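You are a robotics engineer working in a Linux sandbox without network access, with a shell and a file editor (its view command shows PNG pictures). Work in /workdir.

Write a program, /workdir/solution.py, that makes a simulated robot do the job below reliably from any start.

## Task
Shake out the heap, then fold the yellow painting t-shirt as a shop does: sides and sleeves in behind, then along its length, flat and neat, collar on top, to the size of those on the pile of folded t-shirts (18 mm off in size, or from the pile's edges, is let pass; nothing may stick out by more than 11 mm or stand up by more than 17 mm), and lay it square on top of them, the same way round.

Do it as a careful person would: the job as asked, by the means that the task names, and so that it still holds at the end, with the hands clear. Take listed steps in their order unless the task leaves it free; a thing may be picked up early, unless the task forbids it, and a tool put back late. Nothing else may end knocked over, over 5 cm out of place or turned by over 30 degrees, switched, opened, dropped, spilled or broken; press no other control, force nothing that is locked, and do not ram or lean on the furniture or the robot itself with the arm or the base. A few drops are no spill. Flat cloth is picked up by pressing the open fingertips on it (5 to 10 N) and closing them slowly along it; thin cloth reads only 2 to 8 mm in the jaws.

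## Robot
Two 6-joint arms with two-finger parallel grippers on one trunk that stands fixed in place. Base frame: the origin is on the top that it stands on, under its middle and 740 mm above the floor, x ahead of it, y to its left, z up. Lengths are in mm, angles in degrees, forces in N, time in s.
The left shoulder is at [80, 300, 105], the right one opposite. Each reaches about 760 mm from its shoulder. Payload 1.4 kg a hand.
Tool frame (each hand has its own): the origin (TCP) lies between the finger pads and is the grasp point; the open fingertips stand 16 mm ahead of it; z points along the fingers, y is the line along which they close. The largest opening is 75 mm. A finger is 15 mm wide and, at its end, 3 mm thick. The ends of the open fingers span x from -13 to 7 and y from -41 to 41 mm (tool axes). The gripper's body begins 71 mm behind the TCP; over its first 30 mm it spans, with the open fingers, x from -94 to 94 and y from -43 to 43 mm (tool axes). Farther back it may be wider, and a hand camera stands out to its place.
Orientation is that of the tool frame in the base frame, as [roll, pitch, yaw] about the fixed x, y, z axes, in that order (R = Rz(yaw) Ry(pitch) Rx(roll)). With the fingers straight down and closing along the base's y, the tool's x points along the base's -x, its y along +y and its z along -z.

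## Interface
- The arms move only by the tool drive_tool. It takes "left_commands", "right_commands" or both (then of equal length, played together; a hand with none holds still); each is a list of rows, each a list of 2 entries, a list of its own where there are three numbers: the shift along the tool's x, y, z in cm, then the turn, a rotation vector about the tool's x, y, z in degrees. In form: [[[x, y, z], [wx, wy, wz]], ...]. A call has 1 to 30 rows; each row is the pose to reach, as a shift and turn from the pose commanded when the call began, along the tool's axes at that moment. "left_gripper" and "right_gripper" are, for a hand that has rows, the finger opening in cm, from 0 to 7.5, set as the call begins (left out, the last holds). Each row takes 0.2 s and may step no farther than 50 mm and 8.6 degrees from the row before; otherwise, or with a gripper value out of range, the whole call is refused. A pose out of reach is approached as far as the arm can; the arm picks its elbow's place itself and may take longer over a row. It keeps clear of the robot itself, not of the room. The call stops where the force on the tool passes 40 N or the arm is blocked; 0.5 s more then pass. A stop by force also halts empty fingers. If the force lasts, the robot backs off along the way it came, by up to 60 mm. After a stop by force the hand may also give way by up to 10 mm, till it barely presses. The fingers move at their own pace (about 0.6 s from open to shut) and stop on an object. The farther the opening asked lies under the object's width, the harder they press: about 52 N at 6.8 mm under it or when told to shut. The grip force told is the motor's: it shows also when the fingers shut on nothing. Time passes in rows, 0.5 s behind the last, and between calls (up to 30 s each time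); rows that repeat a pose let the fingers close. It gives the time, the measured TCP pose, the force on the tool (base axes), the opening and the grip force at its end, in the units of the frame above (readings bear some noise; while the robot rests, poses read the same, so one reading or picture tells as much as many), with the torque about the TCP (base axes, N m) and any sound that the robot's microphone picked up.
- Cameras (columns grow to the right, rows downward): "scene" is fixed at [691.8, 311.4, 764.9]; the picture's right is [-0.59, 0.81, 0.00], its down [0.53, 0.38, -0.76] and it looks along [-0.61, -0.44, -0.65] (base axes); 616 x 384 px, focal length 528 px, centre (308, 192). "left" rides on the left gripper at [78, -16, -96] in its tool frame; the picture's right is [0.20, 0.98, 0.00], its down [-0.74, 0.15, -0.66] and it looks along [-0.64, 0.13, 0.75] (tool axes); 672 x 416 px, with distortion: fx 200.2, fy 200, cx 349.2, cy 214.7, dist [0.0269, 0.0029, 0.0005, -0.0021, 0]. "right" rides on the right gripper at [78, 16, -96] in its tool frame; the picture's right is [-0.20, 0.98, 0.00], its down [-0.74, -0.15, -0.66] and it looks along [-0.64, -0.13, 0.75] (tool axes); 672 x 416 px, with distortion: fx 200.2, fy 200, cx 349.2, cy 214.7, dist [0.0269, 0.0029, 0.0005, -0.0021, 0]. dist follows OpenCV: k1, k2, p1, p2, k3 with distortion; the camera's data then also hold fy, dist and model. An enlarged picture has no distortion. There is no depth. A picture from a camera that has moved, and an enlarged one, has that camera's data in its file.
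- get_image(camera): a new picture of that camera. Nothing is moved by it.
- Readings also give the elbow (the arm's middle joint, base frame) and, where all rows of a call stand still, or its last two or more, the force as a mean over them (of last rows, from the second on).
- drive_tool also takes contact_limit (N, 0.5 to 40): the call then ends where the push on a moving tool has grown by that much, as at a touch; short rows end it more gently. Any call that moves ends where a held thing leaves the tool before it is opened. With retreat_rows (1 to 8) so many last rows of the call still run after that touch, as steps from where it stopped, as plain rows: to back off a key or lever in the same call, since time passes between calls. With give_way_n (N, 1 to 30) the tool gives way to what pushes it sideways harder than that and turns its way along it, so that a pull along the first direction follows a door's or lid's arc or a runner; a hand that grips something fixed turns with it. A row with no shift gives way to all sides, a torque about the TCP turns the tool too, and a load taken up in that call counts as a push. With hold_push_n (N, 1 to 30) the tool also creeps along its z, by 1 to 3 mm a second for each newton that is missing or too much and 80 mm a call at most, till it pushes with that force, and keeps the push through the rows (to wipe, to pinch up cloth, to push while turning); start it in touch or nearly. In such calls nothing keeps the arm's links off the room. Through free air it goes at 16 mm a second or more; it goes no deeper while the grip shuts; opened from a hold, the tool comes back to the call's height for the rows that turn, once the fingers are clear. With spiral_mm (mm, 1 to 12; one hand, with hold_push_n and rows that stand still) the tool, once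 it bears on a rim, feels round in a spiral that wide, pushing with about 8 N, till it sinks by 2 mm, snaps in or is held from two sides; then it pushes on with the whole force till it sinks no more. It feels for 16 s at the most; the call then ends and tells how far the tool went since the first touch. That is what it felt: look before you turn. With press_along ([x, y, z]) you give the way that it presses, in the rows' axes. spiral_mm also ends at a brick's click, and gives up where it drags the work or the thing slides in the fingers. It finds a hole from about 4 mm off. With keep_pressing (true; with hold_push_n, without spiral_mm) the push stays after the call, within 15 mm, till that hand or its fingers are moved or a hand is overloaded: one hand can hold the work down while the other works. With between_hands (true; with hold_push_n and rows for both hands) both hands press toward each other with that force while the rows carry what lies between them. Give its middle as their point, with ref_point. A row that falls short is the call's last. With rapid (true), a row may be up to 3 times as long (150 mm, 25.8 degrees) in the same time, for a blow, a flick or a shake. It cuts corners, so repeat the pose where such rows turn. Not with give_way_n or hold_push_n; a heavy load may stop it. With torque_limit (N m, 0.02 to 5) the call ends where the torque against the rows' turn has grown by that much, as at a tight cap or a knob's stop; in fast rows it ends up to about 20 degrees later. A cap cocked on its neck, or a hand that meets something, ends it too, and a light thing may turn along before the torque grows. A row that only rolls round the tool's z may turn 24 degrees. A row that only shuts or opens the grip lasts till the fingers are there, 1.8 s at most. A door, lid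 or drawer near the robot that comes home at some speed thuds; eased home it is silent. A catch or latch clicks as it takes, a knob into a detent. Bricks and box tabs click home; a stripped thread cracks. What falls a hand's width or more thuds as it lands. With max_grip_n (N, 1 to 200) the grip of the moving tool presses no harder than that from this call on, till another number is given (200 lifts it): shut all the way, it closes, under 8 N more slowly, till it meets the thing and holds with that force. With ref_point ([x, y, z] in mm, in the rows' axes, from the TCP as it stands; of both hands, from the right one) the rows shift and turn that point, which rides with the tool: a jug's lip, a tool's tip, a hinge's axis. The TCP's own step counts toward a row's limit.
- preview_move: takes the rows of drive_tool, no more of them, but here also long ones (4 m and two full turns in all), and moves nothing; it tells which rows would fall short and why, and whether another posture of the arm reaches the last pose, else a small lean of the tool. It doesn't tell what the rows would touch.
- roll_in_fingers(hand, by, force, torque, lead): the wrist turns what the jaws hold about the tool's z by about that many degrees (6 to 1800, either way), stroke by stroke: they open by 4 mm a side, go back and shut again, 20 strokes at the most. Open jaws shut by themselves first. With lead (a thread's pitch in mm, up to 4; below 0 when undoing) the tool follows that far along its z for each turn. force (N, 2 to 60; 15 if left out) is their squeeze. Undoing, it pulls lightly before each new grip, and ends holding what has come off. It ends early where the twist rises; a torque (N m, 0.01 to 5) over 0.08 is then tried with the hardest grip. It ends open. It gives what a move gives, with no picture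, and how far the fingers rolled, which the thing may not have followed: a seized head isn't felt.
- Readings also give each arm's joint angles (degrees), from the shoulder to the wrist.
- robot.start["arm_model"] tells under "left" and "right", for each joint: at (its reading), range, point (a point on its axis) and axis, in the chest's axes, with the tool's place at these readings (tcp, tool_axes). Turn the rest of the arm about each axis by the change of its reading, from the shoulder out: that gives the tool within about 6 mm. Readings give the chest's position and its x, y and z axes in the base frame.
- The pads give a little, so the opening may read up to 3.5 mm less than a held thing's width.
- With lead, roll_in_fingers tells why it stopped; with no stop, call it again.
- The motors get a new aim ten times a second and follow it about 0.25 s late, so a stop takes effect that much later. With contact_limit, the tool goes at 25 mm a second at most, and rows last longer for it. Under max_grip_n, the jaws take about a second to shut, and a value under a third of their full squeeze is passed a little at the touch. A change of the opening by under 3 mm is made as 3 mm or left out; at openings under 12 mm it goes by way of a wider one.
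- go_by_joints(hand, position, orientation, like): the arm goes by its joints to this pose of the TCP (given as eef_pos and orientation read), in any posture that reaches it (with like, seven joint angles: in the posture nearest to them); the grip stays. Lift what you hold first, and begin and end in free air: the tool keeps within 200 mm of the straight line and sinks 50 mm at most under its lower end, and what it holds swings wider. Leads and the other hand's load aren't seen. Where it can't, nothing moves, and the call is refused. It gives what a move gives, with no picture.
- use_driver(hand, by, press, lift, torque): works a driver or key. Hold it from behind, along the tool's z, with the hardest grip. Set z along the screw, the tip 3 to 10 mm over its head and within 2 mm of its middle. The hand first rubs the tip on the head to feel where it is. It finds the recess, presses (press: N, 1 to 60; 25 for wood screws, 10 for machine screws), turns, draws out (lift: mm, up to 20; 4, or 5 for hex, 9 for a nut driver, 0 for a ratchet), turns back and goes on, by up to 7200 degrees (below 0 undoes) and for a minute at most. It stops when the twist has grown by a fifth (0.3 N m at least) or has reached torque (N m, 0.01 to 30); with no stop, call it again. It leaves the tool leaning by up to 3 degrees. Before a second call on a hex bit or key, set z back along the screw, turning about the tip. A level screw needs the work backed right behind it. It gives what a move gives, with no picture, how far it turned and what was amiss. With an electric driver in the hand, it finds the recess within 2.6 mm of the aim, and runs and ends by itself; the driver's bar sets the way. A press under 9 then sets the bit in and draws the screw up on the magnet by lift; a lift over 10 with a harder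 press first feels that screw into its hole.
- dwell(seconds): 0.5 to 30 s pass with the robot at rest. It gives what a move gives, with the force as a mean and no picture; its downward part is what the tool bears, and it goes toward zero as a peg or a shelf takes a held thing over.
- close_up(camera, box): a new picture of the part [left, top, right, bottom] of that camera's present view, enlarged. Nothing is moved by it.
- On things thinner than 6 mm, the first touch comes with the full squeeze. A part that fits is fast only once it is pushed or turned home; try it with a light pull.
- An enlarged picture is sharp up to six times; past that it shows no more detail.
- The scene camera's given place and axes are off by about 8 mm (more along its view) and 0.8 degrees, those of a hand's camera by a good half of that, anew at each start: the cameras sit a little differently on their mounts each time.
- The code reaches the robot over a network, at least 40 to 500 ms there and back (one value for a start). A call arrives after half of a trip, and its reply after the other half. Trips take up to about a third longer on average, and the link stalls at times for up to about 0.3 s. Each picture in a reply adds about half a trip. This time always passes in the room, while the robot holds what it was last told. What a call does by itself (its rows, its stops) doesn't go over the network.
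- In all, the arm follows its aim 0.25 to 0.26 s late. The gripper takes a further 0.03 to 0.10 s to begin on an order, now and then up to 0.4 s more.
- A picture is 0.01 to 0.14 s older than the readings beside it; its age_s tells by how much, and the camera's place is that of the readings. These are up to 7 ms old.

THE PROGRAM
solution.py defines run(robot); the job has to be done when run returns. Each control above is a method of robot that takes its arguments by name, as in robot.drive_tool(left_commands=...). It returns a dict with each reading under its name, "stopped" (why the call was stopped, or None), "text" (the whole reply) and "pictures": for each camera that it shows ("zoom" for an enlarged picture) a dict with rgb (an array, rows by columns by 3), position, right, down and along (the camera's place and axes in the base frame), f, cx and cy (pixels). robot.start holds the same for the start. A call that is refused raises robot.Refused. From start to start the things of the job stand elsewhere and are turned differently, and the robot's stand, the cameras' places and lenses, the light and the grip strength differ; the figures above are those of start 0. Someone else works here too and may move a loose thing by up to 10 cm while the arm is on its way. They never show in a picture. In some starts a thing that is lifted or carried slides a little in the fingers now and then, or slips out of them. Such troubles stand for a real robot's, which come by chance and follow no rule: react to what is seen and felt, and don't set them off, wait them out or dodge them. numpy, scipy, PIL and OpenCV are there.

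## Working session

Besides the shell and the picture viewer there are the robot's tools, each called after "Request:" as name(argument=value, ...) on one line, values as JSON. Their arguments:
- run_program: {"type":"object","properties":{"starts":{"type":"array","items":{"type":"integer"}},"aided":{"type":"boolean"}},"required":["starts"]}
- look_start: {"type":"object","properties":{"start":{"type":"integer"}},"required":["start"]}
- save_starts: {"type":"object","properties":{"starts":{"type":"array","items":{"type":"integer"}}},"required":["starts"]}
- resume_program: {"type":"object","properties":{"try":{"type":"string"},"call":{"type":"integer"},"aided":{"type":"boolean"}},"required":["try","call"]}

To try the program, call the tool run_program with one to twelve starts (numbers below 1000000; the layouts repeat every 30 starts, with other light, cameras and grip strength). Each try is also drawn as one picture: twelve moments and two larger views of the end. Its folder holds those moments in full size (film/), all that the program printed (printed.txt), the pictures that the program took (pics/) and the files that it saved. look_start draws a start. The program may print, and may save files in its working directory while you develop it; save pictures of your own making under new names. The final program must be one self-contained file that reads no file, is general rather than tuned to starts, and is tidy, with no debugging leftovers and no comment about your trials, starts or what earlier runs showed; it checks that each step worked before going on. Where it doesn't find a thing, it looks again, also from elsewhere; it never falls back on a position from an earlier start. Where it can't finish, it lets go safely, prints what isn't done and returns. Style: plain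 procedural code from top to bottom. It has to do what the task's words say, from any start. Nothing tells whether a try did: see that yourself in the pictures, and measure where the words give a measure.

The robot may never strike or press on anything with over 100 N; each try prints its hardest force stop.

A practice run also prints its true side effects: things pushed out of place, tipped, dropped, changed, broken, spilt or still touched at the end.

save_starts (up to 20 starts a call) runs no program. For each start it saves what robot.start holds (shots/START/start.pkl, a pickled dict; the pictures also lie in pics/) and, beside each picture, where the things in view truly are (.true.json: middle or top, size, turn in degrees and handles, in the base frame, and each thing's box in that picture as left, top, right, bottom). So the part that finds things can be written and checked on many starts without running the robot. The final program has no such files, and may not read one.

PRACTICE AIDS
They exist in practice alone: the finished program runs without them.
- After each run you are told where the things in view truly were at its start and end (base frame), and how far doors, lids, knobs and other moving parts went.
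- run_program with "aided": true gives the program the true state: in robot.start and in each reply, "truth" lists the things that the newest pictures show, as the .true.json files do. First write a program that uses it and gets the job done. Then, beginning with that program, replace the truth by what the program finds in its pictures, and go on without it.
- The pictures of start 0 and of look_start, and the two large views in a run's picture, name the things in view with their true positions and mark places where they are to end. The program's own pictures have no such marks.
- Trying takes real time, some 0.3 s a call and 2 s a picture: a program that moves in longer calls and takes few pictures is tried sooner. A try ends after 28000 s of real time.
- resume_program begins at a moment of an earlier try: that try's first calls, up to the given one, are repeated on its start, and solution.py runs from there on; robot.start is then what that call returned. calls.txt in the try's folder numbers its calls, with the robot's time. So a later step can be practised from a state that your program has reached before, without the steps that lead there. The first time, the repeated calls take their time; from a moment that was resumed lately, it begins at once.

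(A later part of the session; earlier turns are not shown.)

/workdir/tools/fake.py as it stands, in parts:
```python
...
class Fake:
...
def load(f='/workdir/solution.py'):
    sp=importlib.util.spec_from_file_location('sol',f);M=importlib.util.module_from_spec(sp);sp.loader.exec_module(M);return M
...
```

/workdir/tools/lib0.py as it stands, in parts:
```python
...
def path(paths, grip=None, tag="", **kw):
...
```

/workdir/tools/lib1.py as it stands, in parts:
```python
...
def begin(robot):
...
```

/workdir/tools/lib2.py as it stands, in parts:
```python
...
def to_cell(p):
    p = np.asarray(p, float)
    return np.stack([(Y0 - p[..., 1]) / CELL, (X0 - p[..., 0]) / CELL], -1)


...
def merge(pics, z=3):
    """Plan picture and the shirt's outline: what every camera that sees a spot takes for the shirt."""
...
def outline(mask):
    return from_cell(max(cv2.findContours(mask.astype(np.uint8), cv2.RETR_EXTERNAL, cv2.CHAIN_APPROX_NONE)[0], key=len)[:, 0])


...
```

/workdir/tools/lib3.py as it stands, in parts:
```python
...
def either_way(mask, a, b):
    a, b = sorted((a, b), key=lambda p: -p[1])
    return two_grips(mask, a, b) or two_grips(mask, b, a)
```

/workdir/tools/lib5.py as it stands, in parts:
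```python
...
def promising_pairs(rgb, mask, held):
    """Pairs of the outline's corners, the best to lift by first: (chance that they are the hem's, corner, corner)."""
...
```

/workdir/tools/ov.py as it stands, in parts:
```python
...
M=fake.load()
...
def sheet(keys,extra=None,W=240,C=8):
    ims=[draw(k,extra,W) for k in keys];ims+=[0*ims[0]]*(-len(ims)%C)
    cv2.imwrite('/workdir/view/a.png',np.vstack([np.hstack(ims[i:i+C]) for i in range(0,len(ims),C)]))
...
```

```bash
cd /workdir; cat tools/sheet.py tools/last.sh tools/sv.py tools/st.py tools/dry.py tools/fake.py tools/ov.py tools/data.py; python3 -c "
import json
t=json.load(open('shots/0/pics/000_scene.true.json'))
print(json.dumps(t)[:2500])"
```

```text
"""sheet.py run [starts] : one row of plan views per start"""
import sys,glob,cv2,numpy as np,os
run=sys.argv[1];W=int(os.environ.get('W',200));first=int(os.environ.get('F',0));last=int(os.environ.get('L',99))
ds=sorted(glob.glob(f'/workdir/runs/{run}_start*'),key=lambda d:int(d.split('start')[-1].split('_')[0]))
if sys.argv[2:]: ds=[d for d in ds if d.split('start')[-1].split('_')[0] in sys.argv[2:]]
rows=[]
for d in ds:
    fs=sorted(glob.glob(d+'/[0-9][0-9]_*.png'));fs=fs[first:last]
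    r=[]
    for f in fs:
        im=cv2.imread(f);im=cv2.resize(im,(W,int(W*.825)),interpolation=cv2.INTER_AREA)
        cv2.putText(im,d.split('start')[-1]+' '+os.path.basename(f)[:-4],(2,11),0,.4,(0,0,0),3);cv2.putText(im,d.split('start')[-1]+' '+os.path.basename(f)[:-4],(2,11),0,.4,(255,255,255),1);r.append(im)
    rows.append(r)
if os.environ.get('C'):
    c=int(os.environ['C']);a=sum(rows,[]);rows=[a[i:i+c] for i in range(0,len(a),c)]
n=max(map(len,rows));z=np.zeros((int(W*.825),W,3),np.uint8)
cv2.imwrite('/workdir/view/a.png',np.vstack([np.hstack(r+[z]*(n-len(r))) for r in rows if r]))
cd /workdir; d=$(ls -d runs/* | tail -1); cat $d/log.txt | grep -vE "^(aside|stereo|overview|off|offsets|open) " | sed "s/'name': 'yellow painting t-shirt', //; s/\.0,/,/g; s/\.0]/]/g; s/np.float64//g" | cut -c1-${1:-200} | tail -${2:-32}; H=300 python tools/sv.py $d/*st_*.pkl
python - $d <<'F'
import sys,glob,pickle,cv2,numpy as np
a=cv2.imread('view/a.png');ims=[]
for f in sorted(glob.glob(sys.argv[1]+'/*hang*.pkl')): ims.append(cv2.resize(pickle.load(open(f,'rb'))['rgb'][:330,100:560,::-1],(390,280)))
z=[cv2.resize(z['rgb'][...,::-1],(int(300*z['rgb'].shape[1]/z['rgb'].shape[0]),300)) for f in sorted(glob.glob(sys.argv[1]+'/*st_pile*.pkl'))[-1:] for z in pickle.load(open(f,'rb'))[0]]
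rows=[a]
if z: rows=[np.hstack([a]+z)] if a.shape[0]==300 and a.shape[1]<700 else [a,np.hstack(z)]
if ims: rows.append(np.hstack(ims))
W=max(r.shape[1] for r in rows);cv2.imwrite('view/a.png',np.vstack([np.pad(r,((0,0),(0,W-r.shape[1]),(0,0))) for r in rows]))
F
"""sv.py pkl... : stereo pictures (raw left zoom, plan, heights)"""
import sys,os;sys.path.insert(0,'/workdir/tools')
from st import *
out=[]
H=int(os.environ.get('H',330))
for f in sys.argv[1:]:
    (a,b),box,z0,pics=pickle.load(open(f,'rb'))
    lo=40 if z0>40 else 0
    z,s,col=sweep(a,b,box[1],box[3],box[3]-box[2],box[1]-box[0],zs=np.arange(lo-10,lo+80,1.5))
    im=paint(z,s,col,lo,lo+60);w=im.shape[1]//2
    x,y=np.meshgrid(box[1]-1.5*np.arange(im.shape[0]),box[3]-1.5*np.arange(w),indexing='ij')
    u,v=M.project(a if z0<40 else b,np.stack([x,y,0*x+z0],-1));im[:,:w]=cv2.remap((a if z0<40 else b)['rgb'],u,v,cv2.INTER_CUBIC)[...,::-1]
    im=cv2.resize(im,(int(im.shape[1]*H/im.shape[0]),H));t=f.split('runs/')[-1][:-4].replace('_start','/')
    cv2.putText(im,t,(2,H-4),0,.4,(0,0,0),3);cv2.putText(im,t,(2,H-4),0,.4,(255,255,255),1);out.append(im)
rows=[[]]
for im in out:
    if sum(i.shape[1] for i in rows[-1])+im.shape[1]>int(os.environ.get('W',1600)): rows.append([])
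    rows[-1].append(im)
rows=[np.hstack(r) for r in rows];W=max(r.shape[1] for r in rows)
cv2.imwrite('/workdir/view/a.png',np.vstack([np.pad(r,((0,0),(0,W-r.shape[1]),(0,0))) for r in rows]))
"""height map by plane sweep from two pictures"""
import sys,pickle,numpy as np,cv2
sys.path.insert(0,'/workdir/tools')
import fake
M=fake.load()
def stack(p,x,y,zs):
    g=cv2.GaussianBlur(np.log(p['rgb'].astype(np.float32).sum(2)+20),(0,0),.6);out=[];cols=[]
    for z in zs:
        u,v=M.project(p,np.stack([x,y,0*x+z],-1));m=cv2.remap(g,u,v,cv2.INTER_LINEAR)
        m=m-cv2.GaussianBlur(m,(0,0),2.5);out.append(m/np.sqrt(cv2.GaussianBlur(m*m,(0,0),3)+1e-5));cols.append(cv2.remap(p['rgb'],u,v,cv2.INTER_LINEAR))
    return np.array(out),np.array(cols)
def score(A,B,win): return np.array([cv2.GaussianBlur(m,(0,0),win) for m in A*B])
def sweep(a,b,x0,y0,w,h,c=1.5,zs=np.arange(-10,80,1.5),win=4):
    x,y=np.meshgrid(x0-c*np.arange(int(h/c)),y0-c*np.arange(int(w/c)),indexing='ij')
    A,cols=stack(a,x,y,zs);B,_=stack(b,x,y,zs);yel=M.is_yellow(cols[np.argmin(abs(zs-zs[0]-22))].astype(float))
    base=(b['position']-a['position'])[:2];ax=int(abs(base[0])>abs(base[1]))
    ds=np.arange(-9,10);sc=np.array([score(A,np.roll(B,d,1+ax),7).max(0) for d in ds])
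    sel=yel&(np.arange(x.shape[0])[:,None]%6==0)&(np.arange(x.shape[1])%6==0)
    d,wt=ds[sc.argmax(0)][sel],np.maximum(sc.max(0)[sel]-.25,0)**2
    G=lambda x,y:np.stack([x*0+1,(x-x0+h/2)/200,(y-y0+w/2)/200],-1)
    k=np.array([np.median(d[wt>np.median(wt)]),0,0])
    for s in (4,3,2,1,1,.7,.7):
        ww=wt/(1+((G(x[sel],y[sel])@k-d)/s)**2)**2;g=G(x[sel],y[sel]);k=np.linalg.solve(g.T@(g*ww[:,None])+1e-6*np.eye(3),g.T@(ww*d))
    off=c*G(x,y)@k
    B,_=stack(b,x+off*(ax==0),y+off*(ax==1),zs);sc=score(A,B,win);sc=sc+.6*score(A,B,2.2*win);k=sc.argmax(0)
    return zs[k],sc.max(0)/1.6,np.take_along_axis(cols,k[None,...,None],0)[0]
def paint(z,s,col,lo=0,hi=60):
    im=cv2.applyColorMap(np.uint8(np.clip((z-lo)/(hi-lo),0,1)*255),cv2.COLORMAP_TURBO);im[~M.is_yellow(col.astype(float))]=128;im[s<.22]=60
    bar=cv2.applyColorMap(np.uint8(np.tile(np.linspace(0,255,im.shape[1]),(8,1))),cv2.COLORMAP_TURBO);bar[:,np.int32(np.arange(0,hi-lo,10)/(hi-lo)*im.shape[1])]=255;im[:8]=bar
    return np.hstack([col[...,::-1],im])
if __name__=='__main__':
    out=[]
    for fa,fb in zip(sys.argv[1::2],sys.argv[2::2]):
        a,b=[pickle.load(open(f,'rb')) for f in (fa,fb)]
        z,s,col=sweep(a,b,590,130,350,490);out.append(paint(z,s,col));print(np.median(s[M.is_yellow(col.astype(float))]))
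    cv2.imwrite('/workdir/view/a.png',cv2.resize(np.hstack(out),None,fx=1.2,fy=1.2))
"""dry run of the whole job with recorded or drawn pictures"""
import sys,os,pickle,numpy as np,cv2,glob
sys.path.insert(0,'/workdir/tools');import fake
n=sys.argv[1];os.makedirs(f'/tmp/f_start{n}',exist_ok=True);os.chdir(f'/tmp/f_start{n}');os.system('rm -f *')
M=fake.load();F=fake.Fake(M,int(n)%30)
def L(f):
    d=pickle.load(open('/workdir/runs/'+f+'.pkl','rb'));return d[3] if 'st_' in f else d[0]
seq=dict(ov=[f.split('runs/')[1][:-4] for f in sorted(glob.glob('/workdir/runs/010_start14/0[1-4]*.pkl'))+sorted(glob.glob('/workdir/runs/010_start17/06*.pkl'))+sorted(glob.glob('/workdir/runs/010_start12/05*.pkl'))],
  close=['020_start14/02_body','020_start14/04_st_slid','020_start14/06_st_length'])
state=dict(ov=0,close=0,pile=0);c,ang=pickle.load(open('/tmp/piles.pkl','rb'))[int(n)%30]
p0,R0=np.array(F.start['left_eef_pos']),M.Rot.from_euler('xyz',F.start['left_orientation'],degrees=True).as_matrix()
def photo(h):
    q=M.joints(h)
    for key,Q in (('ov',M.OVERVIEW),('close',M.CLOSE)):
        if np.abs(q-Q[h]).max()<5:
            k=state[key];state[key]+=h=='right';return L(seq[key][min(k,len(seq[key])-1)])[h=='right']
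    pic=M.prepare(h,F.start['pictures'][h]);p,R=M.pose(h)
    pic=dict(pic,position=p+R@R0.T@(pic['position']-p0),axes=R@R0.T@pic['axes'],rgb=np.full((416,672,3),150,np.uint8))
    if h=='left' and p[1]>200:
        state['pile']+=1;yellow=M.S.get('dragged')
        t=np.linspace(-1,1,20);e=np.vstack([np.c_[t,0*t+1],np.c_[0*t+1,-t],np.c_[-t,0*t-1],np.c_[0*t-1,t]])*([107.5,122] if not yellow else [100,110])
        u,v=M.project(pic,np.c_[c+e@[M.way(ang+90),M.way(ang)],np.full(80,57 if yellow else 32)])
        cv2.fillPoly(pic['rgb'],[np.int32(np.round(np.c_[u,v]))],(220,170,60) if yellow else (190,70,60))
    return pic
M.photo=photo
d=M.drag_on
def drag(*a): r=d(*a);M.S['dragged']=1;return r
M.drag_on=drag
M.run(F);print(n,'clock',F.r['clock'],c,ang)
"""Kinematic stand-in for the robot, only to catch slips in the code before a real try."""
import pickle,numpy as np,sys,importlib.util,os
from scipy.spatial.transform import Rotation as Rot
class Refused(Exception):pass
class Fake:
    Refused=Refused
    def __init__(s,M,n):
        s.M=M;s.k=0;s.pk=[];s.start=pickle.load(open(f'/workdir/shots/{n}/start.pkl','rb'));s.r=dict(s.start)
        import json;s.start['truth']=s.r['truth']=json.load(open(f'/workdir/shots/{n}/pics/000_scene.true.json'))['things']
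        s.c={h:(np.array(s.r[h+'_eef_pos']),Rot.from_euler('xyz',s.r[h+'_orientation'],degrees=True).as_matrix()) for h in('left','right')}
    def drive_tool(s,**k):
        s.r=dict(s.r);lim=3 if k.get('rapid') else 1;n=0
        for h in('left','right'):
            rows=k.get(h+'_commands')
            if rows is None: continue
            assert 1<=len(rows)<=30;n=len(rows)
            p0,R0=s.c[h];pp,RR=p0,R0
            for d,w in rows:
                p=p0+R0@np.array(d)*10;R=R0@Rot.from_rotvec(w,degrees=True).as_matrix()
                if np.linalg.norm(p-pp)>50*lim or np.degrees(Rot.from_matrix(RR.T@R).magnitude())>8.6*lim: raise Refused('step %s %.1f %.1f'%(h,np.linalg.norm(p-pp),np.degrees(Rot.from_matrix(RR.T@R).magnitude())))
                pp,RR=p,R;q,miss=s.M.ik(h,p,R);miss=3-miss
                if miss>3: print('   reach',h,p.round(),round(miss),q.round())
            s.c[h]=(pp,RR);pp=pp.copy();pp[1]-=(8*(1 if h=='left' else -1) if abs(pp[1]+40)>175 and s.r[h+'_opening']<10 and pp[2]>300 else 0);s.r[h+'_eef_pos']=pp.tolist();s.r[h+'_orientation']=Rot.from_matrix(RR).as_euler('xyz',degrees=True).tolist();s.r[h+'_joint angles']=np.insert(q,2,0).tolist()
            if h+'_gripper' in k: s.r[h+'_opening']=max(4,k[h+'_gripper']*10)
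        s.r['clock']+=n*.2+.8
        return s.r
    def get_image(s,camera):
        if s.pk:
            pics,T=pickle.load(open(s.pk[min(s.k//2,len(s.pk)-1)],'rb'))[:2];s.k+=1;s.r['truth']=T;s.pic=pics[camera=='right']
        return dict(s.r,pictures={camera:s.start['pictures'][camera]})
    def close_up(s,camera,box): return dict(s.r,pictures={'zoom':s.start['pictures'][camera]})
    def dwell(s,seconds): return s.r
def load(f='/workdir/solution.py'):
    sp=importlib.util.spec_from_file_location('sol',f);M=importlib.util.module_from_spec(sp);sp.loader.exec_module(M);return M
if __name__=='__main__':
    for n in sys.argv[1:]:
        os.makedirs(f'/tmp/f_start{n}',exist_ok=True);os.chdir(f'/tmp/f_start{n}');os.system('rm -f *')
        M=load();F=Fake(M,int(n)%30);
        if os.environ.get('PK'):
            import glob;files=sorted(f for f in glob.glob(os.environ['PK']+'/*.pkl') if 'zoom' not in f)
            def photo(h): F.pk=files;F.get_image(h);M.S['last']['truth']=F.r['truth'];return F.pic
            M.photo=photo
        M.run(F);print(n,'clock',F.r['clock'])
import sys,pickle,numpy as np,cv2
sys.path.insert(0,'/workdir/tools');import fake
M=fake.load()
V=pickle.load(open('/workdir/view/views.pkl','rb'))
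def draw(k,extra=None,W=240):
    d=V[k];im=d['rgb'][...,::-1].copy()
    g=cv2.cvtColor(im,cv2.COLOR_BGR2GRAY).astype(np.float32);hp=g-cv2.GaussianBlur(g,(0,0),6);im=np.clip(im+1.2*hp[...,None]*d['mask'][...,None],0,255).astype(np.uint8)
    if d['T']:
        for p,c in zip(d['T']['own_corners']+[d['T']['neck']],[(255,0,0)]*2+[(0,0,255)]*2+[(0,160,0)]): cv2.circle(im,tuple(np.int32(M.to_cell(p[:2]))),4,c,-1)
    for p in (d['held'] or {}).values(): cv2.drawMarker(im,tuple(np.int32(M.to_cell(p))),(0,0,0),cv2.MARKER_CROSS,10,2)
    if extra: extra(im,d,k)
    im=im[45:310,185:525];im=cv2.resize(im,(W,int(W*265/340)),interpolation=cv2.INTER_AREA)
    t=k[1:];cv2.putText(im,t,(2,im.shape[0]-4),0,.38,(0,0,0),3);cv2.putText(im,t,(2,im.shape[0]-4),0,.38,(255,255,255),1);return im
def sheet(keys,extra=None,W=240,C=8):
    ims=[draw(k,extra,W) for k in keys];ims+=[0*ims[0]]*(-len(ims)%C)
    cv2.imwrite('/workdir/view/a.png',np.vstack([np.hstack(ims[i:i+C]) for i in range(0,len(ims),C)]))
if __name__=='__main__':
    ks=[k for k in V if all(a in k for a in sys.argv[1:])];print(len(ks));sheet(ks[:56])
"""collect plan views with truth into /tmp/views.pkl"""
import sys,glob,pickle,os,numpy as np,cv2
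sys.path.insert(0,'/workdir/tools');import fake
M=fake.load()
out=pickle.load(open('/workdir/view/views.pkl','rb')) if os.path.exists('/workdir/view/views.pkl') else {}
for run in sys.argv[1:]:
  for f in sorted(glob.glob('/workdir/runs/%s_start*/[0-9][0-9]_*.pkl'%run)):
    key=f.split('runs/')[1][:-4].replace('_start','/')
    if key in out or not os.path.exists(f[:-4]+'.png'): continue
    d=pickle.load(open(f,'rb'))
    if not isinstance(d,tuple) or len(d)<3: continue
    rgb,mask=M.merge(d[0]);T=[t for t in d[1] or [] if 'yellow' in t['name']]
    out[key]=dict(rgb=rgb,mask=mask,T=T[0] if T else None,held=d[2],extra=d[3:] )
pickle.dump(out,open('/workdir/view/views.pkl','wb'));print(len(out))
{"time_s": 0.0, "things": [{"name": "yellow painting t-shirt", "centre": [245.0, 61.0, 35.0], "corners": [[330.0, 23.0, 10.0], [313.0, 170.0, 4.0], [145.0, 90.0, 6.0], [179.0, -37.0, 10.0]], "top_z": 128.0, "own_corners": [[250.0, 142.0, 2.0], [268.0, 66.0, 1.0], [147.0, 44.0, 1.0], [318.0, 122.0, 3.0]], "lies_open": 0.17, "neck": [192.0, -30.0, 2.0], "box": [295, 263, 404, 384]}, {"name": "folded red t-shirt", "centre": [357.0, 412.0, 31.0], "size": [215.0, 244.0, 21.0], "yaw": 97.0, "tilt": 0, "foot_top_z": [21.0, 41.0]}, {"name": "folded blue t-shirt", "centre": [345.0, 401.0, 10.0], "size": [215.0, 244.0, 21.0], "yaw": 95.0, "tilt": 0, "foot_top_z": [-2.0, 22.0]}]}
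```

View /workdir/runs/021_start29/film.png

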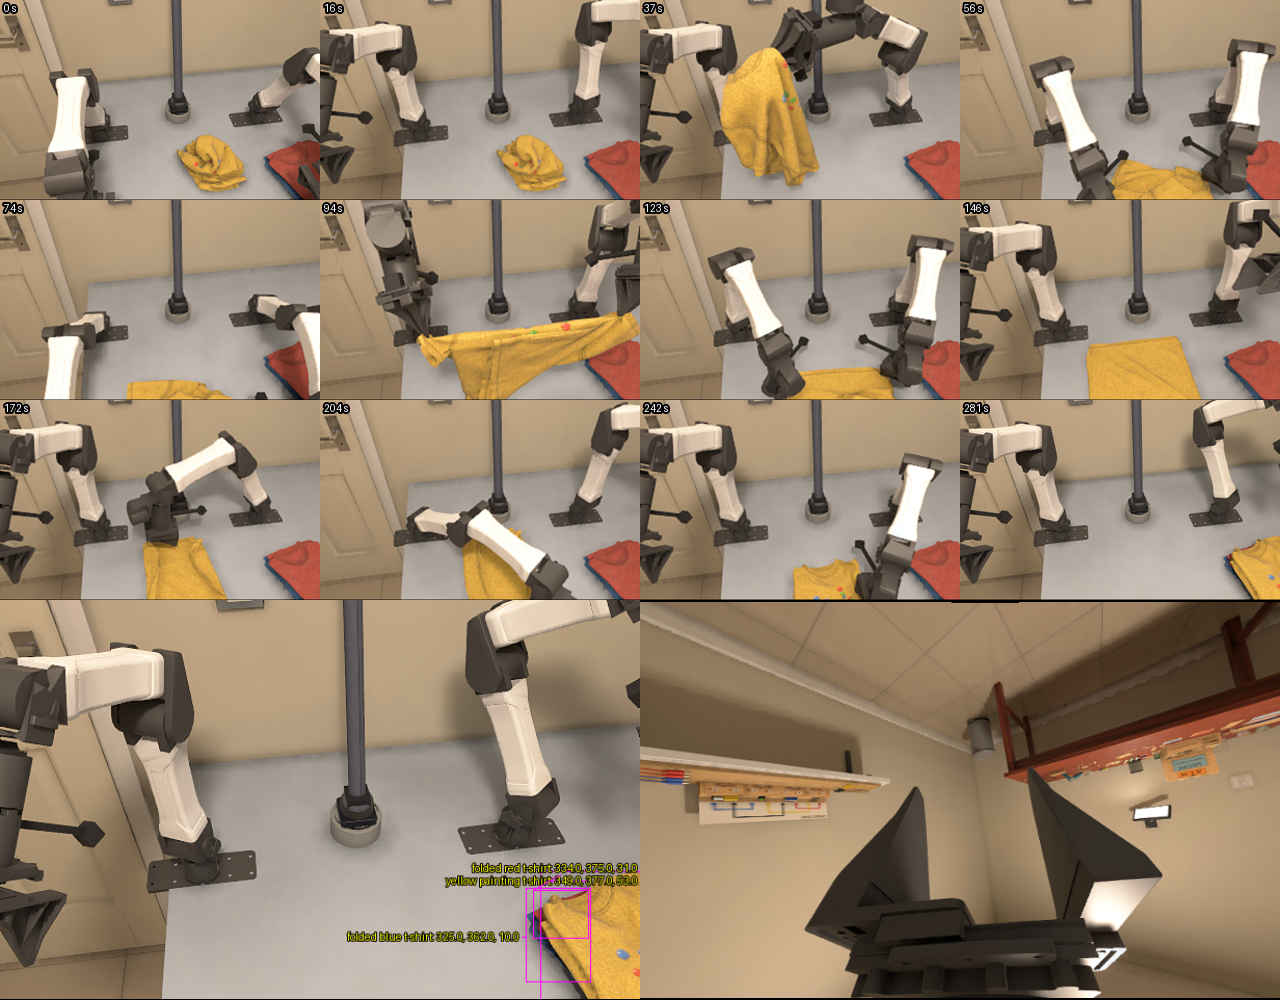

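```bash
cd /workdir; cat runs/021_start29/printed.txt | cut -c1-600 | tail -20; W=230 python tools/sheet.py 021 24 25 26 29 30 31 45 52; python -c "
import cv2;a=cv2.imread('view/a.png');print(a.shape)"
```

```text
(1512, 3220, 3)
```

```bash
cd /workdir; W=300 F=-4 python tools/sheet.py 021 24 25 26 29 30 31 45 52; python -c "
import cv2,numpy as np;a=cv2.imread('view/a.png');h=a.shape[0]//2;a=np.hstack([a[:h],a[h:]]);cv2.imwrite('view/a.png',cv2.resize(a,None,fx=.8,fy=.8,interpolation=cv2.INTER_AREA));print(a.shape)"
```

```text
(988, 2400, 3)
```

View /workdir/view/a.png

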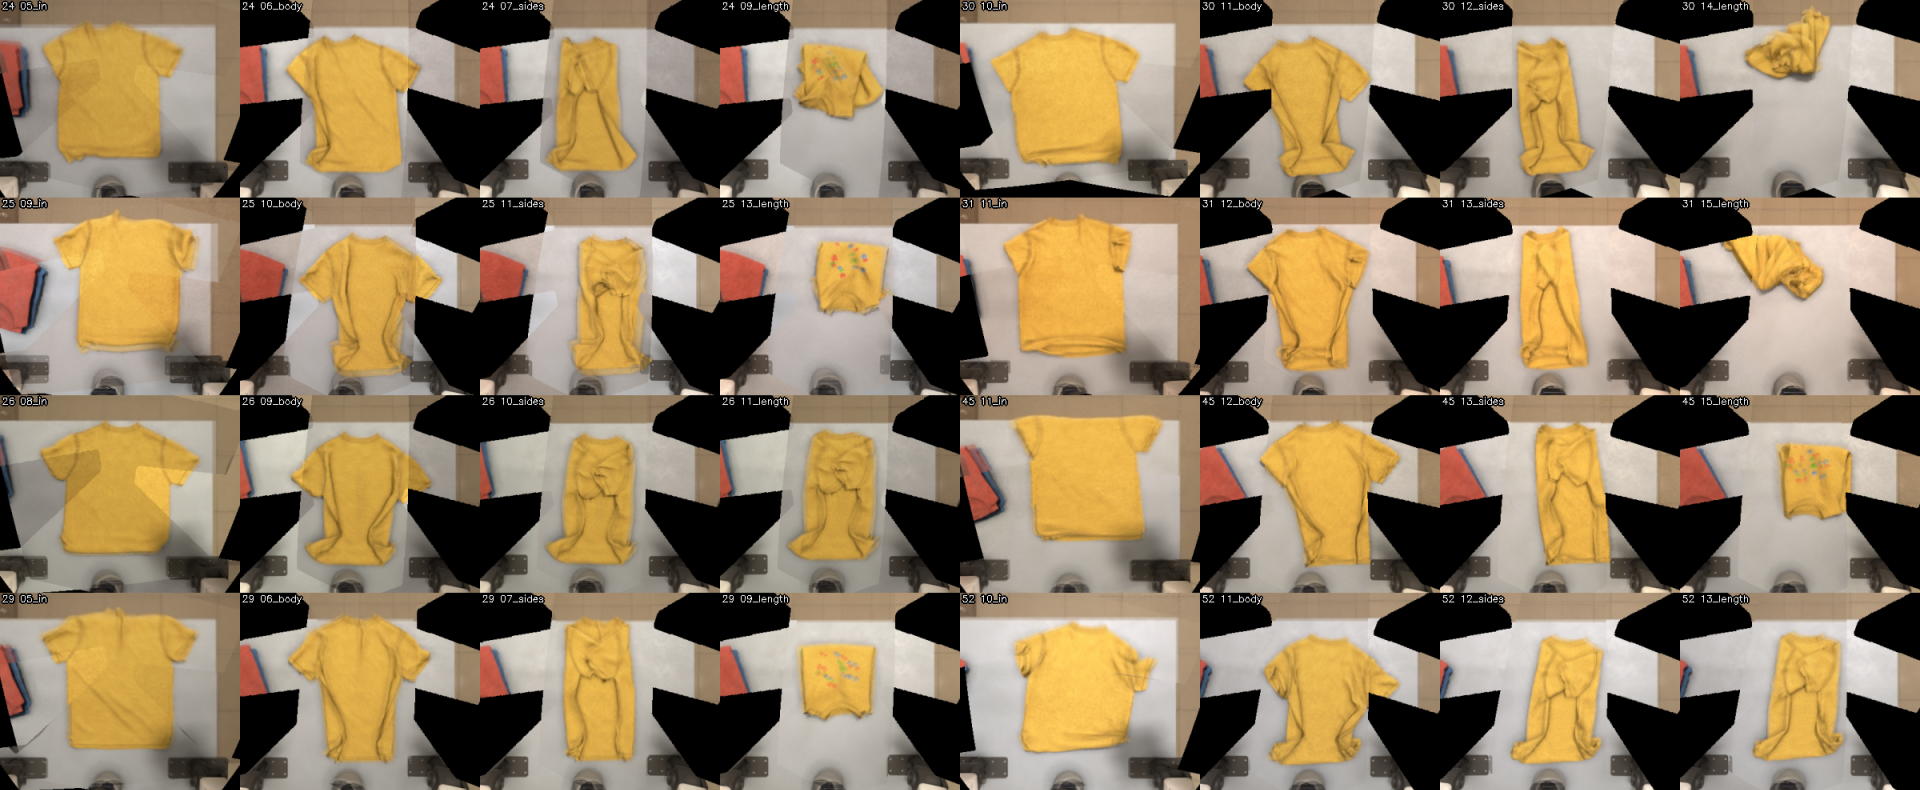

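```bash
cd /workdir; cat /tmp/pq.py | head -40; cat > /tmp/pq2.py <<'F'
import sys;sys.path.insert(0,'/workdir/tools')
from ov import *
import fake,os
os.makedirs('/tmp/f_start0',exist_ok=True);os.chdir('/tmp/f_start0')
M.begin(fake.Fake(M,0))
def extra(im,d,k):
    if not d['held'] or d['mask'].sum()*4<30000: return
    pairs=M.promising_pairs(d['rgb'],d['mask'],d['held'])[:12]
    done=False
    for n,(hc,a,b) in enumerate(pairs):
        g=M.either_way(d['mask'],a,b)
        if n==0 or g:
            cv2.line(im,tuple(np.int32(M.to_cell(a))),tuple(np.int32(M.to_cell(b))),(0,200,0) if g else (255,0,255),2)
            cv2.putText(im,'%.2f'%hc,tuple(np.int32(M.to_cell((a+b)/2))),0,.6,(0,0,0),2)
        if g: break
ks=[k for k in V if k.startswith('021') and k.split('/')[1] in sys.argv[1:] and 'heap' not in k and 'body' not in k]
sheet(ks,extra,W=192,C=10)
F
python /tmp/pq2.py 27 28 32 33 30 26; grep -hE "^(half|grips)" runs/021_start27/log.txt runs/021_start28/log.txt | head -50
```

```text
import sys;sys.path.insert(0,'/workdir/tools')
from ov import *
class R: pass
r=R();r.start=pickle.load(open('/workdir/shots/0/start.pkl','rb'));M.begin(r)
ks=[k for k in V if k.endswith(('out','far')) and V[k]['held'] and len(V[k]['held'])==2]
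n=0
def extra(im,d,k):
    prs=M.promising_pairs(d['rgb'],d['mask'],d['held']);T=np.array(d['T']['own_corners'])[:,:2]
    out=[]
    for n,(p,a,b) in enumerate(prs[:8]):
        g=M.either_way(d['mask'],a,b);s=''
        for q in (a,b):
            e=np.linalg.norm(T-q,axis=1);s+='HHCC'[e.argmin()] if e.min()<55 else '-'
        out.append('%s %.2f%s'%(s,p,'' if g else ' X %s %s'%(np.int32(a),np.int32(b))))
        if g or n==0: cv2.line(im,tuple(np.int32(M.to_cell(a))),tuple(np.int32(M.to_cell(b))),(255,255,255) if g else (0,0,0),2)
        if g: break
    print(k,round(np.linalg.norm(d['held']['left']-d['held']['right'])),' | '.join(out))
sheet(ks,extra,240,8)
grips 0.0 {'left': [285, 170], 'right': [245, -158]}
half 204 out 0
grips 0.22 {'left': [315, 59], 'right': [464, -210]}
half 192 out 0
grips 0.0 {'left': [434, 194], 'right': [274, -119]}
half 246 out 0
grips 0.0 {'left': [398, 219], 'right': [222, -26]}
half 187 out 0
grips 0.65 {'left': [236, 110], 'right': [214, -167]}
half 187 in -20
grips 0.0 {'left': [459, -100], 'right': [158, -189]}
half 195 out 0
grips 0.0 {'left': [511, 169], 'right': [213, 91]}
grips 0.0 {'left': [508, 169], 'right': [248, -207]}
half 264 out 0
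grips 0.21 {'left': [273, -102], 'right': [505, -231]}
half 169 in -20
grips 0.0 {'left': [282, 153], 'right': [290, -150]}
half 215 out 0
grips 0.0 {'left': [257, -78], 'right': [488, -178]}
half 190 out 0
grips 0.07 {'left': [218, 166], 'right': [255, -176]}
half 242 out 0
grips 0.0 {'left': [231, 142], 'right': [496, -220]}
half 263 out -17
grips 0.01 {'left': [503, 225], 'right': [313, -29]}
half 200 out 0
grips 0.49 {'left': [240, 106], 'right': [263, -148]}
half 222 out 0
grips 0.0 {'left': [232, 140], 'right': [390, -200]}
half 223 out 0
grips 0.03 {'left': [495, 194], 'right': [240, 93]}
half 180 out 0
grips 0.0 {'left': [487, 123], 'right': [149, -17]}
half 226 out 0
grips 0.01 {'left': [512, 172], 'right': [254, -26]}
half 203 out 0
```

View /workdir/view/a.png

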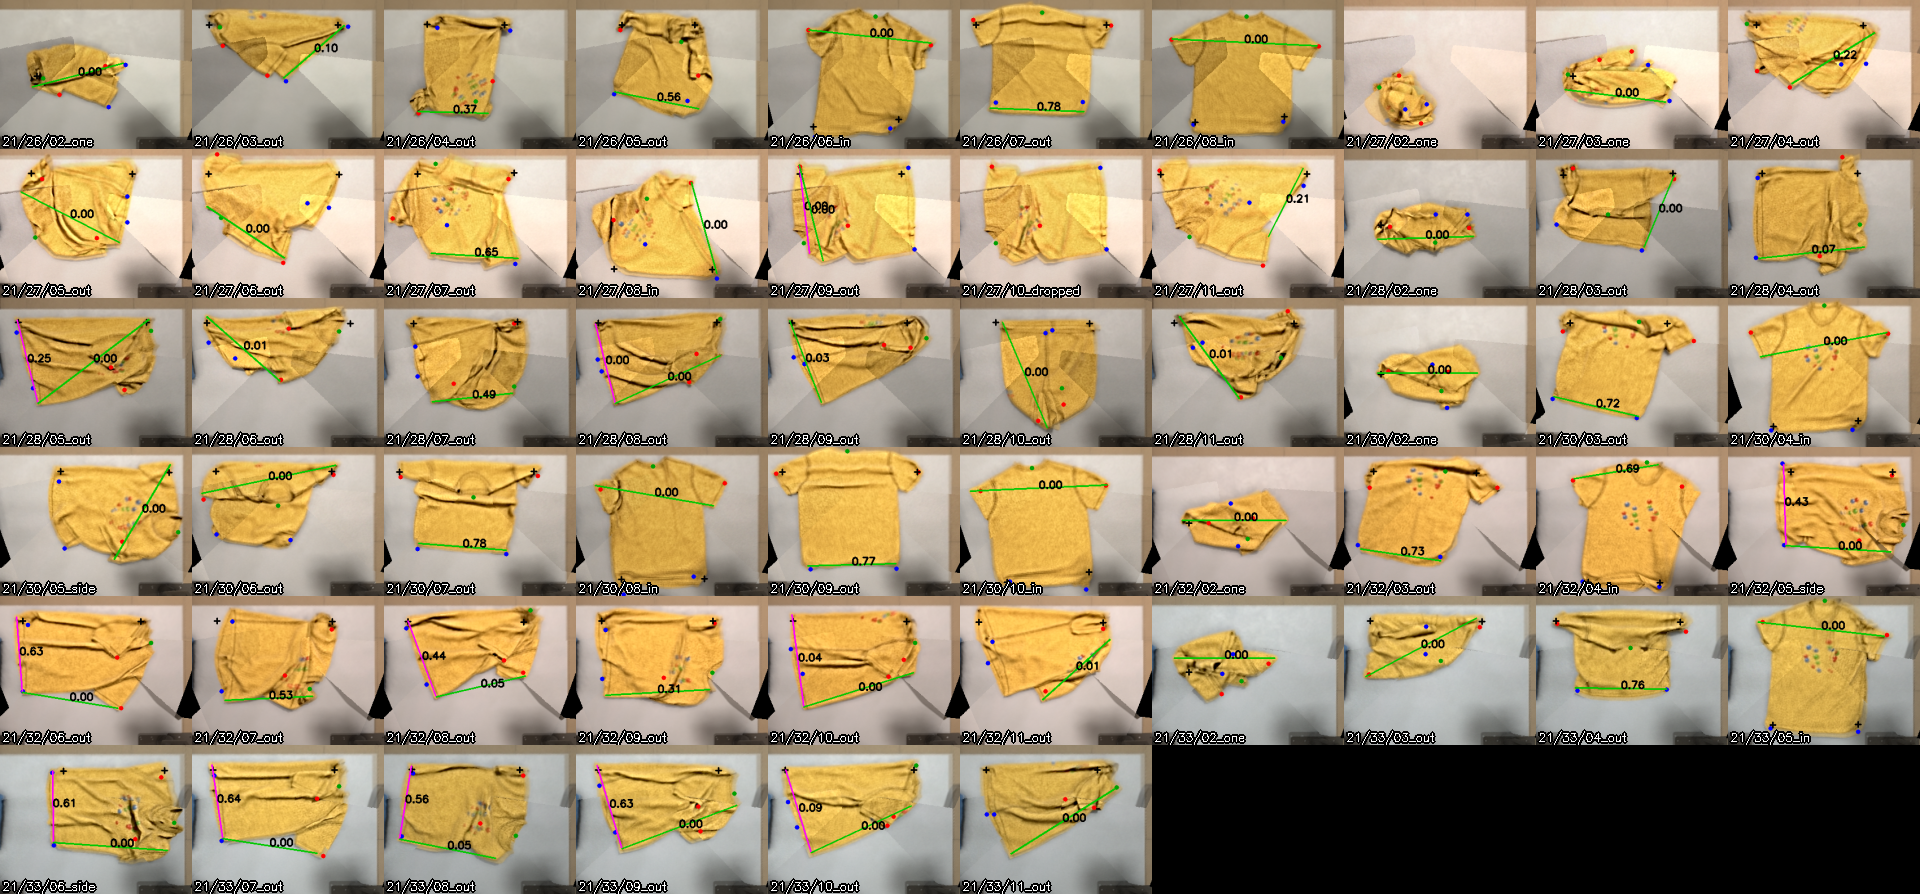

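```bash
cd /workdir; for s in 24 25 26 29 30 31 45 52; do echo == $s; grep -E "^(flip|strip|flaws|hem)" runs/021_start$s/log.txt | tail -11 | grep -v "strip .* len 2[0-3]" | cut -c1-210; grep -A1 -E "^LOOK" runs/021_start$s/log.txt | grep " T " | head -2; done; cat > /tmp/sl.py <<'F'
import sys;sys.path.insert(0,'/workdir/tools')
from ov import *
import glob
rows=[]
for s in (24,25,26,29,30,31,45,52):
    a=pickle.load(open(glob.glob(f'/workdir/runs/021_start{s}/*_body.pkl')[0],'rb'))[0]
    b=pickle.load(open(glob.glob(f'/workdir/runs/021_start{s}/*_st_sides.pkl')[0],'rb'))[3]
    ra,ma=M.merge(a,8);rb,mb=M.merge(b,12)
    oa=M.to_cell(M.outline(ma)).astype(np.int32);ob=M.to_cell(M.outline(mb)).astype(np.int32)
    cv2.polylines(ra,[ob],True,(255,0,0),1);cv2.polylines(rb,[oa],True,(0,0,255),1)
    rows.append(np.vstack([ra[50:220,205:510],rb[50:220,205:510]]))
im=np.vstack([np.hstack(rows[:4]),np.hstack(rows[4:])]);cv2.imwrite('/workdir/view/a.png',cv2.resize(im[...,::-1],None,fx=1.5,fy=1.5))
F
python /tmp/sl.py
```

```text
== 24
flaws [166 165 165 162] [47 75] -3 0.1 1 [ 1.  -1.   0.4 -0.1  0.1  0.1]
flip left 166 90 59
flip right 166 90 59
flip left 202 341 -15
flip right 234 339 -15
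strip [292 -14] 0 len 434 [(134, -126), (128, -134), (112, -104), (112, -80), (112, -80), (108, -80), (106, -76), (102, -74), (98, -74), (98, -74), (96, -58)]
hem 315.0 held [np.float64(418.0), np.float64(402.0)]
   T [[108, -157, 8], [98, 143, 2], [435, 158, 4], [422, -232, 6]] [504, 32, 2] 0.78 34.0
   T [[118, -147, 8], [98, 142, 2], [445, 39, 11], [429, 34, 18]] [501, 28, 2] 0.54 32.0
== 25
flaws [157 157 155 152] [12 73] -24 2.4 0 [ 1.8 -1.9  1.6 -1.1  2.2  0. ]
flaws [163 164 164 162] [87 35] -25 0.1 -3 [ 1.  -1.2  0.6 -1.1  0.1  0.3]
flip left 164 90 61
flip right 164 90 61
flip left 230 288 -15
flip right 234 310 -15
strip [282 -78] -2 len 433 [(110, -96), (108, -102), (94, -77), (97, -79), (99, -81), (100, -86), (94, -86), (100, -87), (99, -83), (103, -77), (103, -52)]
hem 312.37636265864467 held [np.float64(424.6939833510873), np.float64(400.55329133162337)]
   T [[97, -207, 14], [139, 52, 2], [374, 157, 10], [376, -303, 7]] [506, -68, 2] 0.72 37.0
   T [[97, -207, 13], [138, 54, 2], [373, -107, 13], [404, -60, 20]] [504, -68, 2] 0.53 38.0
== 26
flaws [147 162 165 165] [78 38] 3 1.9 -11 [ 2.2 -1.   0.5  0.1  1.7  1.1]
flaws [172 172 170 195] [98 70] 4 0.1 -7 [ 0.3 -0.3  0.3  0.2  0.1  0.7]
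flip left 169 90 56
flip right 173 90 52
flip left 228 266 -15
flip right 228 299 -15
strip [293 -10] -2 len 423 [(124, -128), (123, -135), (77, -121), (82, -128), (83, -127), (83, -128), (80, -126), (77, -129), (70, -124), (63, -125), (43, -81)]
strip [296 -46] -13 len 437 [(127, -37), (108, -124), (92, -130), (100, -108), (109, -105), (118, -100), (122, -91), (124, -83), (128, -74), (130, -61), (116, -54)]
   T [[141, -160, 4], [134, 138, 4], [369, 189, 10], [350, -274, 8]] [500, -44, 2] 0.7 36.0
   T [[140, -160, 3], [134, 139, 4], [360, -77, 13], [394, -27, 19]] [498, -45, 2] 0.54 36.0
== 29
flaws [164 167 172 173] [70 84] -25 0.2 3 [ 0.8 -0.4  0.3 -1.1  0.2  0.3]
flip left 165 90 60
flip right 170 90 55
flip left 228 347 -15
flip right 233 342 -15
strip [320 -37] 0 len 472 [(101, -107), (103, -109), (107, -113), (111, -115), (113, -113), (115, -115), (113, -107), (109, -105), (107, -101), (107, -91), (105, -95), (67, -75)]
hem 276.0 held [np.float64(446.0), np.float64(452.0)]
strip [340 -34] 0 len 240 [(98, -76), (112, -100), (112, -104), (114, -110), (116, -114), (120, -118)]
   T [[98, -113, 13], [116, 30, 19], [429, 195, 13], [432, -275, 12]] [552, -41, 9] 0.76 32.0
   T [[98, -113, 11], [117, 30, 20], [458, -60, 11], [431, 8, 20]] [549, -42, 6] 0.58 33.0
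== 30
flaws [166 166 167 167] [80 72] -22 1.5 -1 [ 0.7 -0.9  0.3 -1.   1.4  0.1]
flaws [160 162 161 162] [45 91] 5 1.4 4 [ 1.1 -1.3  0.4  0.2  1.3  0.4]
flaws [168 169 170 173] [55 89] 19 0.1 7 [ 0.5 -0.6  0.4  0.9  0.1  0.7]
flip left 171 90 54
flip right 168 90 57
flip left 190 332 -15
flip right 219 291 -15
strip [284 -15] 5 len 442 [(115, -94), (107, -118), (102, -73), (107, -74), (111, -73), (110, -73), (107, -70), (106, -67), (104, -62), (101, -58), (98, -55)]
hem 400.0983053897129 held [np.float64(425.63586186551777), np.float64(224.16752735505642)]
strip [468 -20] 33 len 167 [(30, -38), (108, -98), (133, -143), (148, -138)]
   T [[128, -156, 2], [94, 92, 2], [378, 194, 3], [376, -200, 6]] [490, 36, 2] 0.66 33.0
   T [[127, -156, 2], [94, 92, 2], [415, 3, 11], [358, 65, 23]] [489, 34, 2] 0.48 32.0
== 31
flaws [170 169 168 164] [33 40] -16 1.6 2 [ 0.8 -0.6  0.6 -0.7  1.5  0.2]
flaws [145 151 156 177] [85 32] 18 1.4 -6 [ 2.3 -2.   0.6  0.8  1.3  0.6]
flaws [170 172 172 171] [39 31] -22 0.9 2 [ 0.3 -0.4  0.6 -1.   0.8  0.2]
flip left 171 90 54
flip right 170 90 55
flip left 202 352 -15
flip right 189 379 -15
strip [299   4] 8 len 464 [(94, -104), (105, -105), (94, -98), (95, -95), (89, -97), (86, -102), (83, -101), (75, -100), (68, -100), (59, -100), (53, -99), (46, -87)]
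hem 364.0301087387966 held [np.float64(282.4283345303317), np.float64(439.51144799207503)]
strip [421  54] -12 len 179 [(61, -147), (98, -170), (141, -158), (150, -93)]
   T [[91, -77, 6], [129, 88, 21], [431, 171, 1], [437, -137, 9]] [527, 8, 2] 0.68 44.0
   T [[95, -77, 3], [131, 87, 23], [455, 8, 10], [452, -4, 15]] [525, 9, 2] 0.48 43.0
== 45
flaws [174 173 178 173] [17 95] -34 0.0 8 [ 0.   0.2  1.1 -1.5  0.   0.8]
flip left 174 90 51
flip right 175 90 50
flip right 175 90 57
flip right 175 90 64
flip left 197 376 -15
flip right 255 321 -30
strip [309 -78] 5 len 471 [(94, -107), (101, -110), (106, -109), (109, -112), (110, -109), (110, -109), (111, -101), (110, -97), (109, -94), (106, -93), (101, -90), (92, -51)]
hem 274.68919400720415 held [np.float64(463.1130763922094), np.float64(437.50853559338225)]
   T [[87, -160, 13], [129, 13, 22], [445, 137, 3], [440, -294, 9]] [535, -29, 2] 0.74 35.0
   T [[87, -159, 12], [130, 13, 23], [475, -9, 11], [422, -23, 22]] [532, -33, 2] 0.55 36.0
== 52
flaws [172 170 170 169] [30 48] -8 1.2 3 [ 0.4 -0.4  0.7 -0.3  1.1  0.3]
flaws [156 150 158 164] [51 32] 27 4.0 -7 [ 2.  -1.8  0.6  1.2  3.7  0.7]
flaws [169 172 174 207] [54 42] 26 1.0 -9 [ 0.3 -0.1  0.5  1.2  0.9  0.9]
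flip left 168 90 57
flip right 171 90 54
flip right 171 90 61
flip left 192 286 -15
flip right 249 303 -24
strip [280 -30] -2 len 418 [(135, -107), (130, -142), (91, -113), (90, -118), (88, -123), (82, -126), (76, -129), (69, -132), (60, -136), (53, -131)]
strip [294 -26] 2 len 413 [(136, -118), (129, -142), (91, -115), (88, -123), (84, -128), (73, -130), (65, -135), (57, -139), (50, -141), (40, -140)]
   T [[137, -170, 2], [124, 115, 9], [385, 114, 12], [342, -293, 7]] [487, -63, 2] 0.67 53.0
   T [[137, -170, 2], [125, 115, 9], [374, -71, 10], [400, -37, 19]] [487, -63, 2] 0.51 52.0
```

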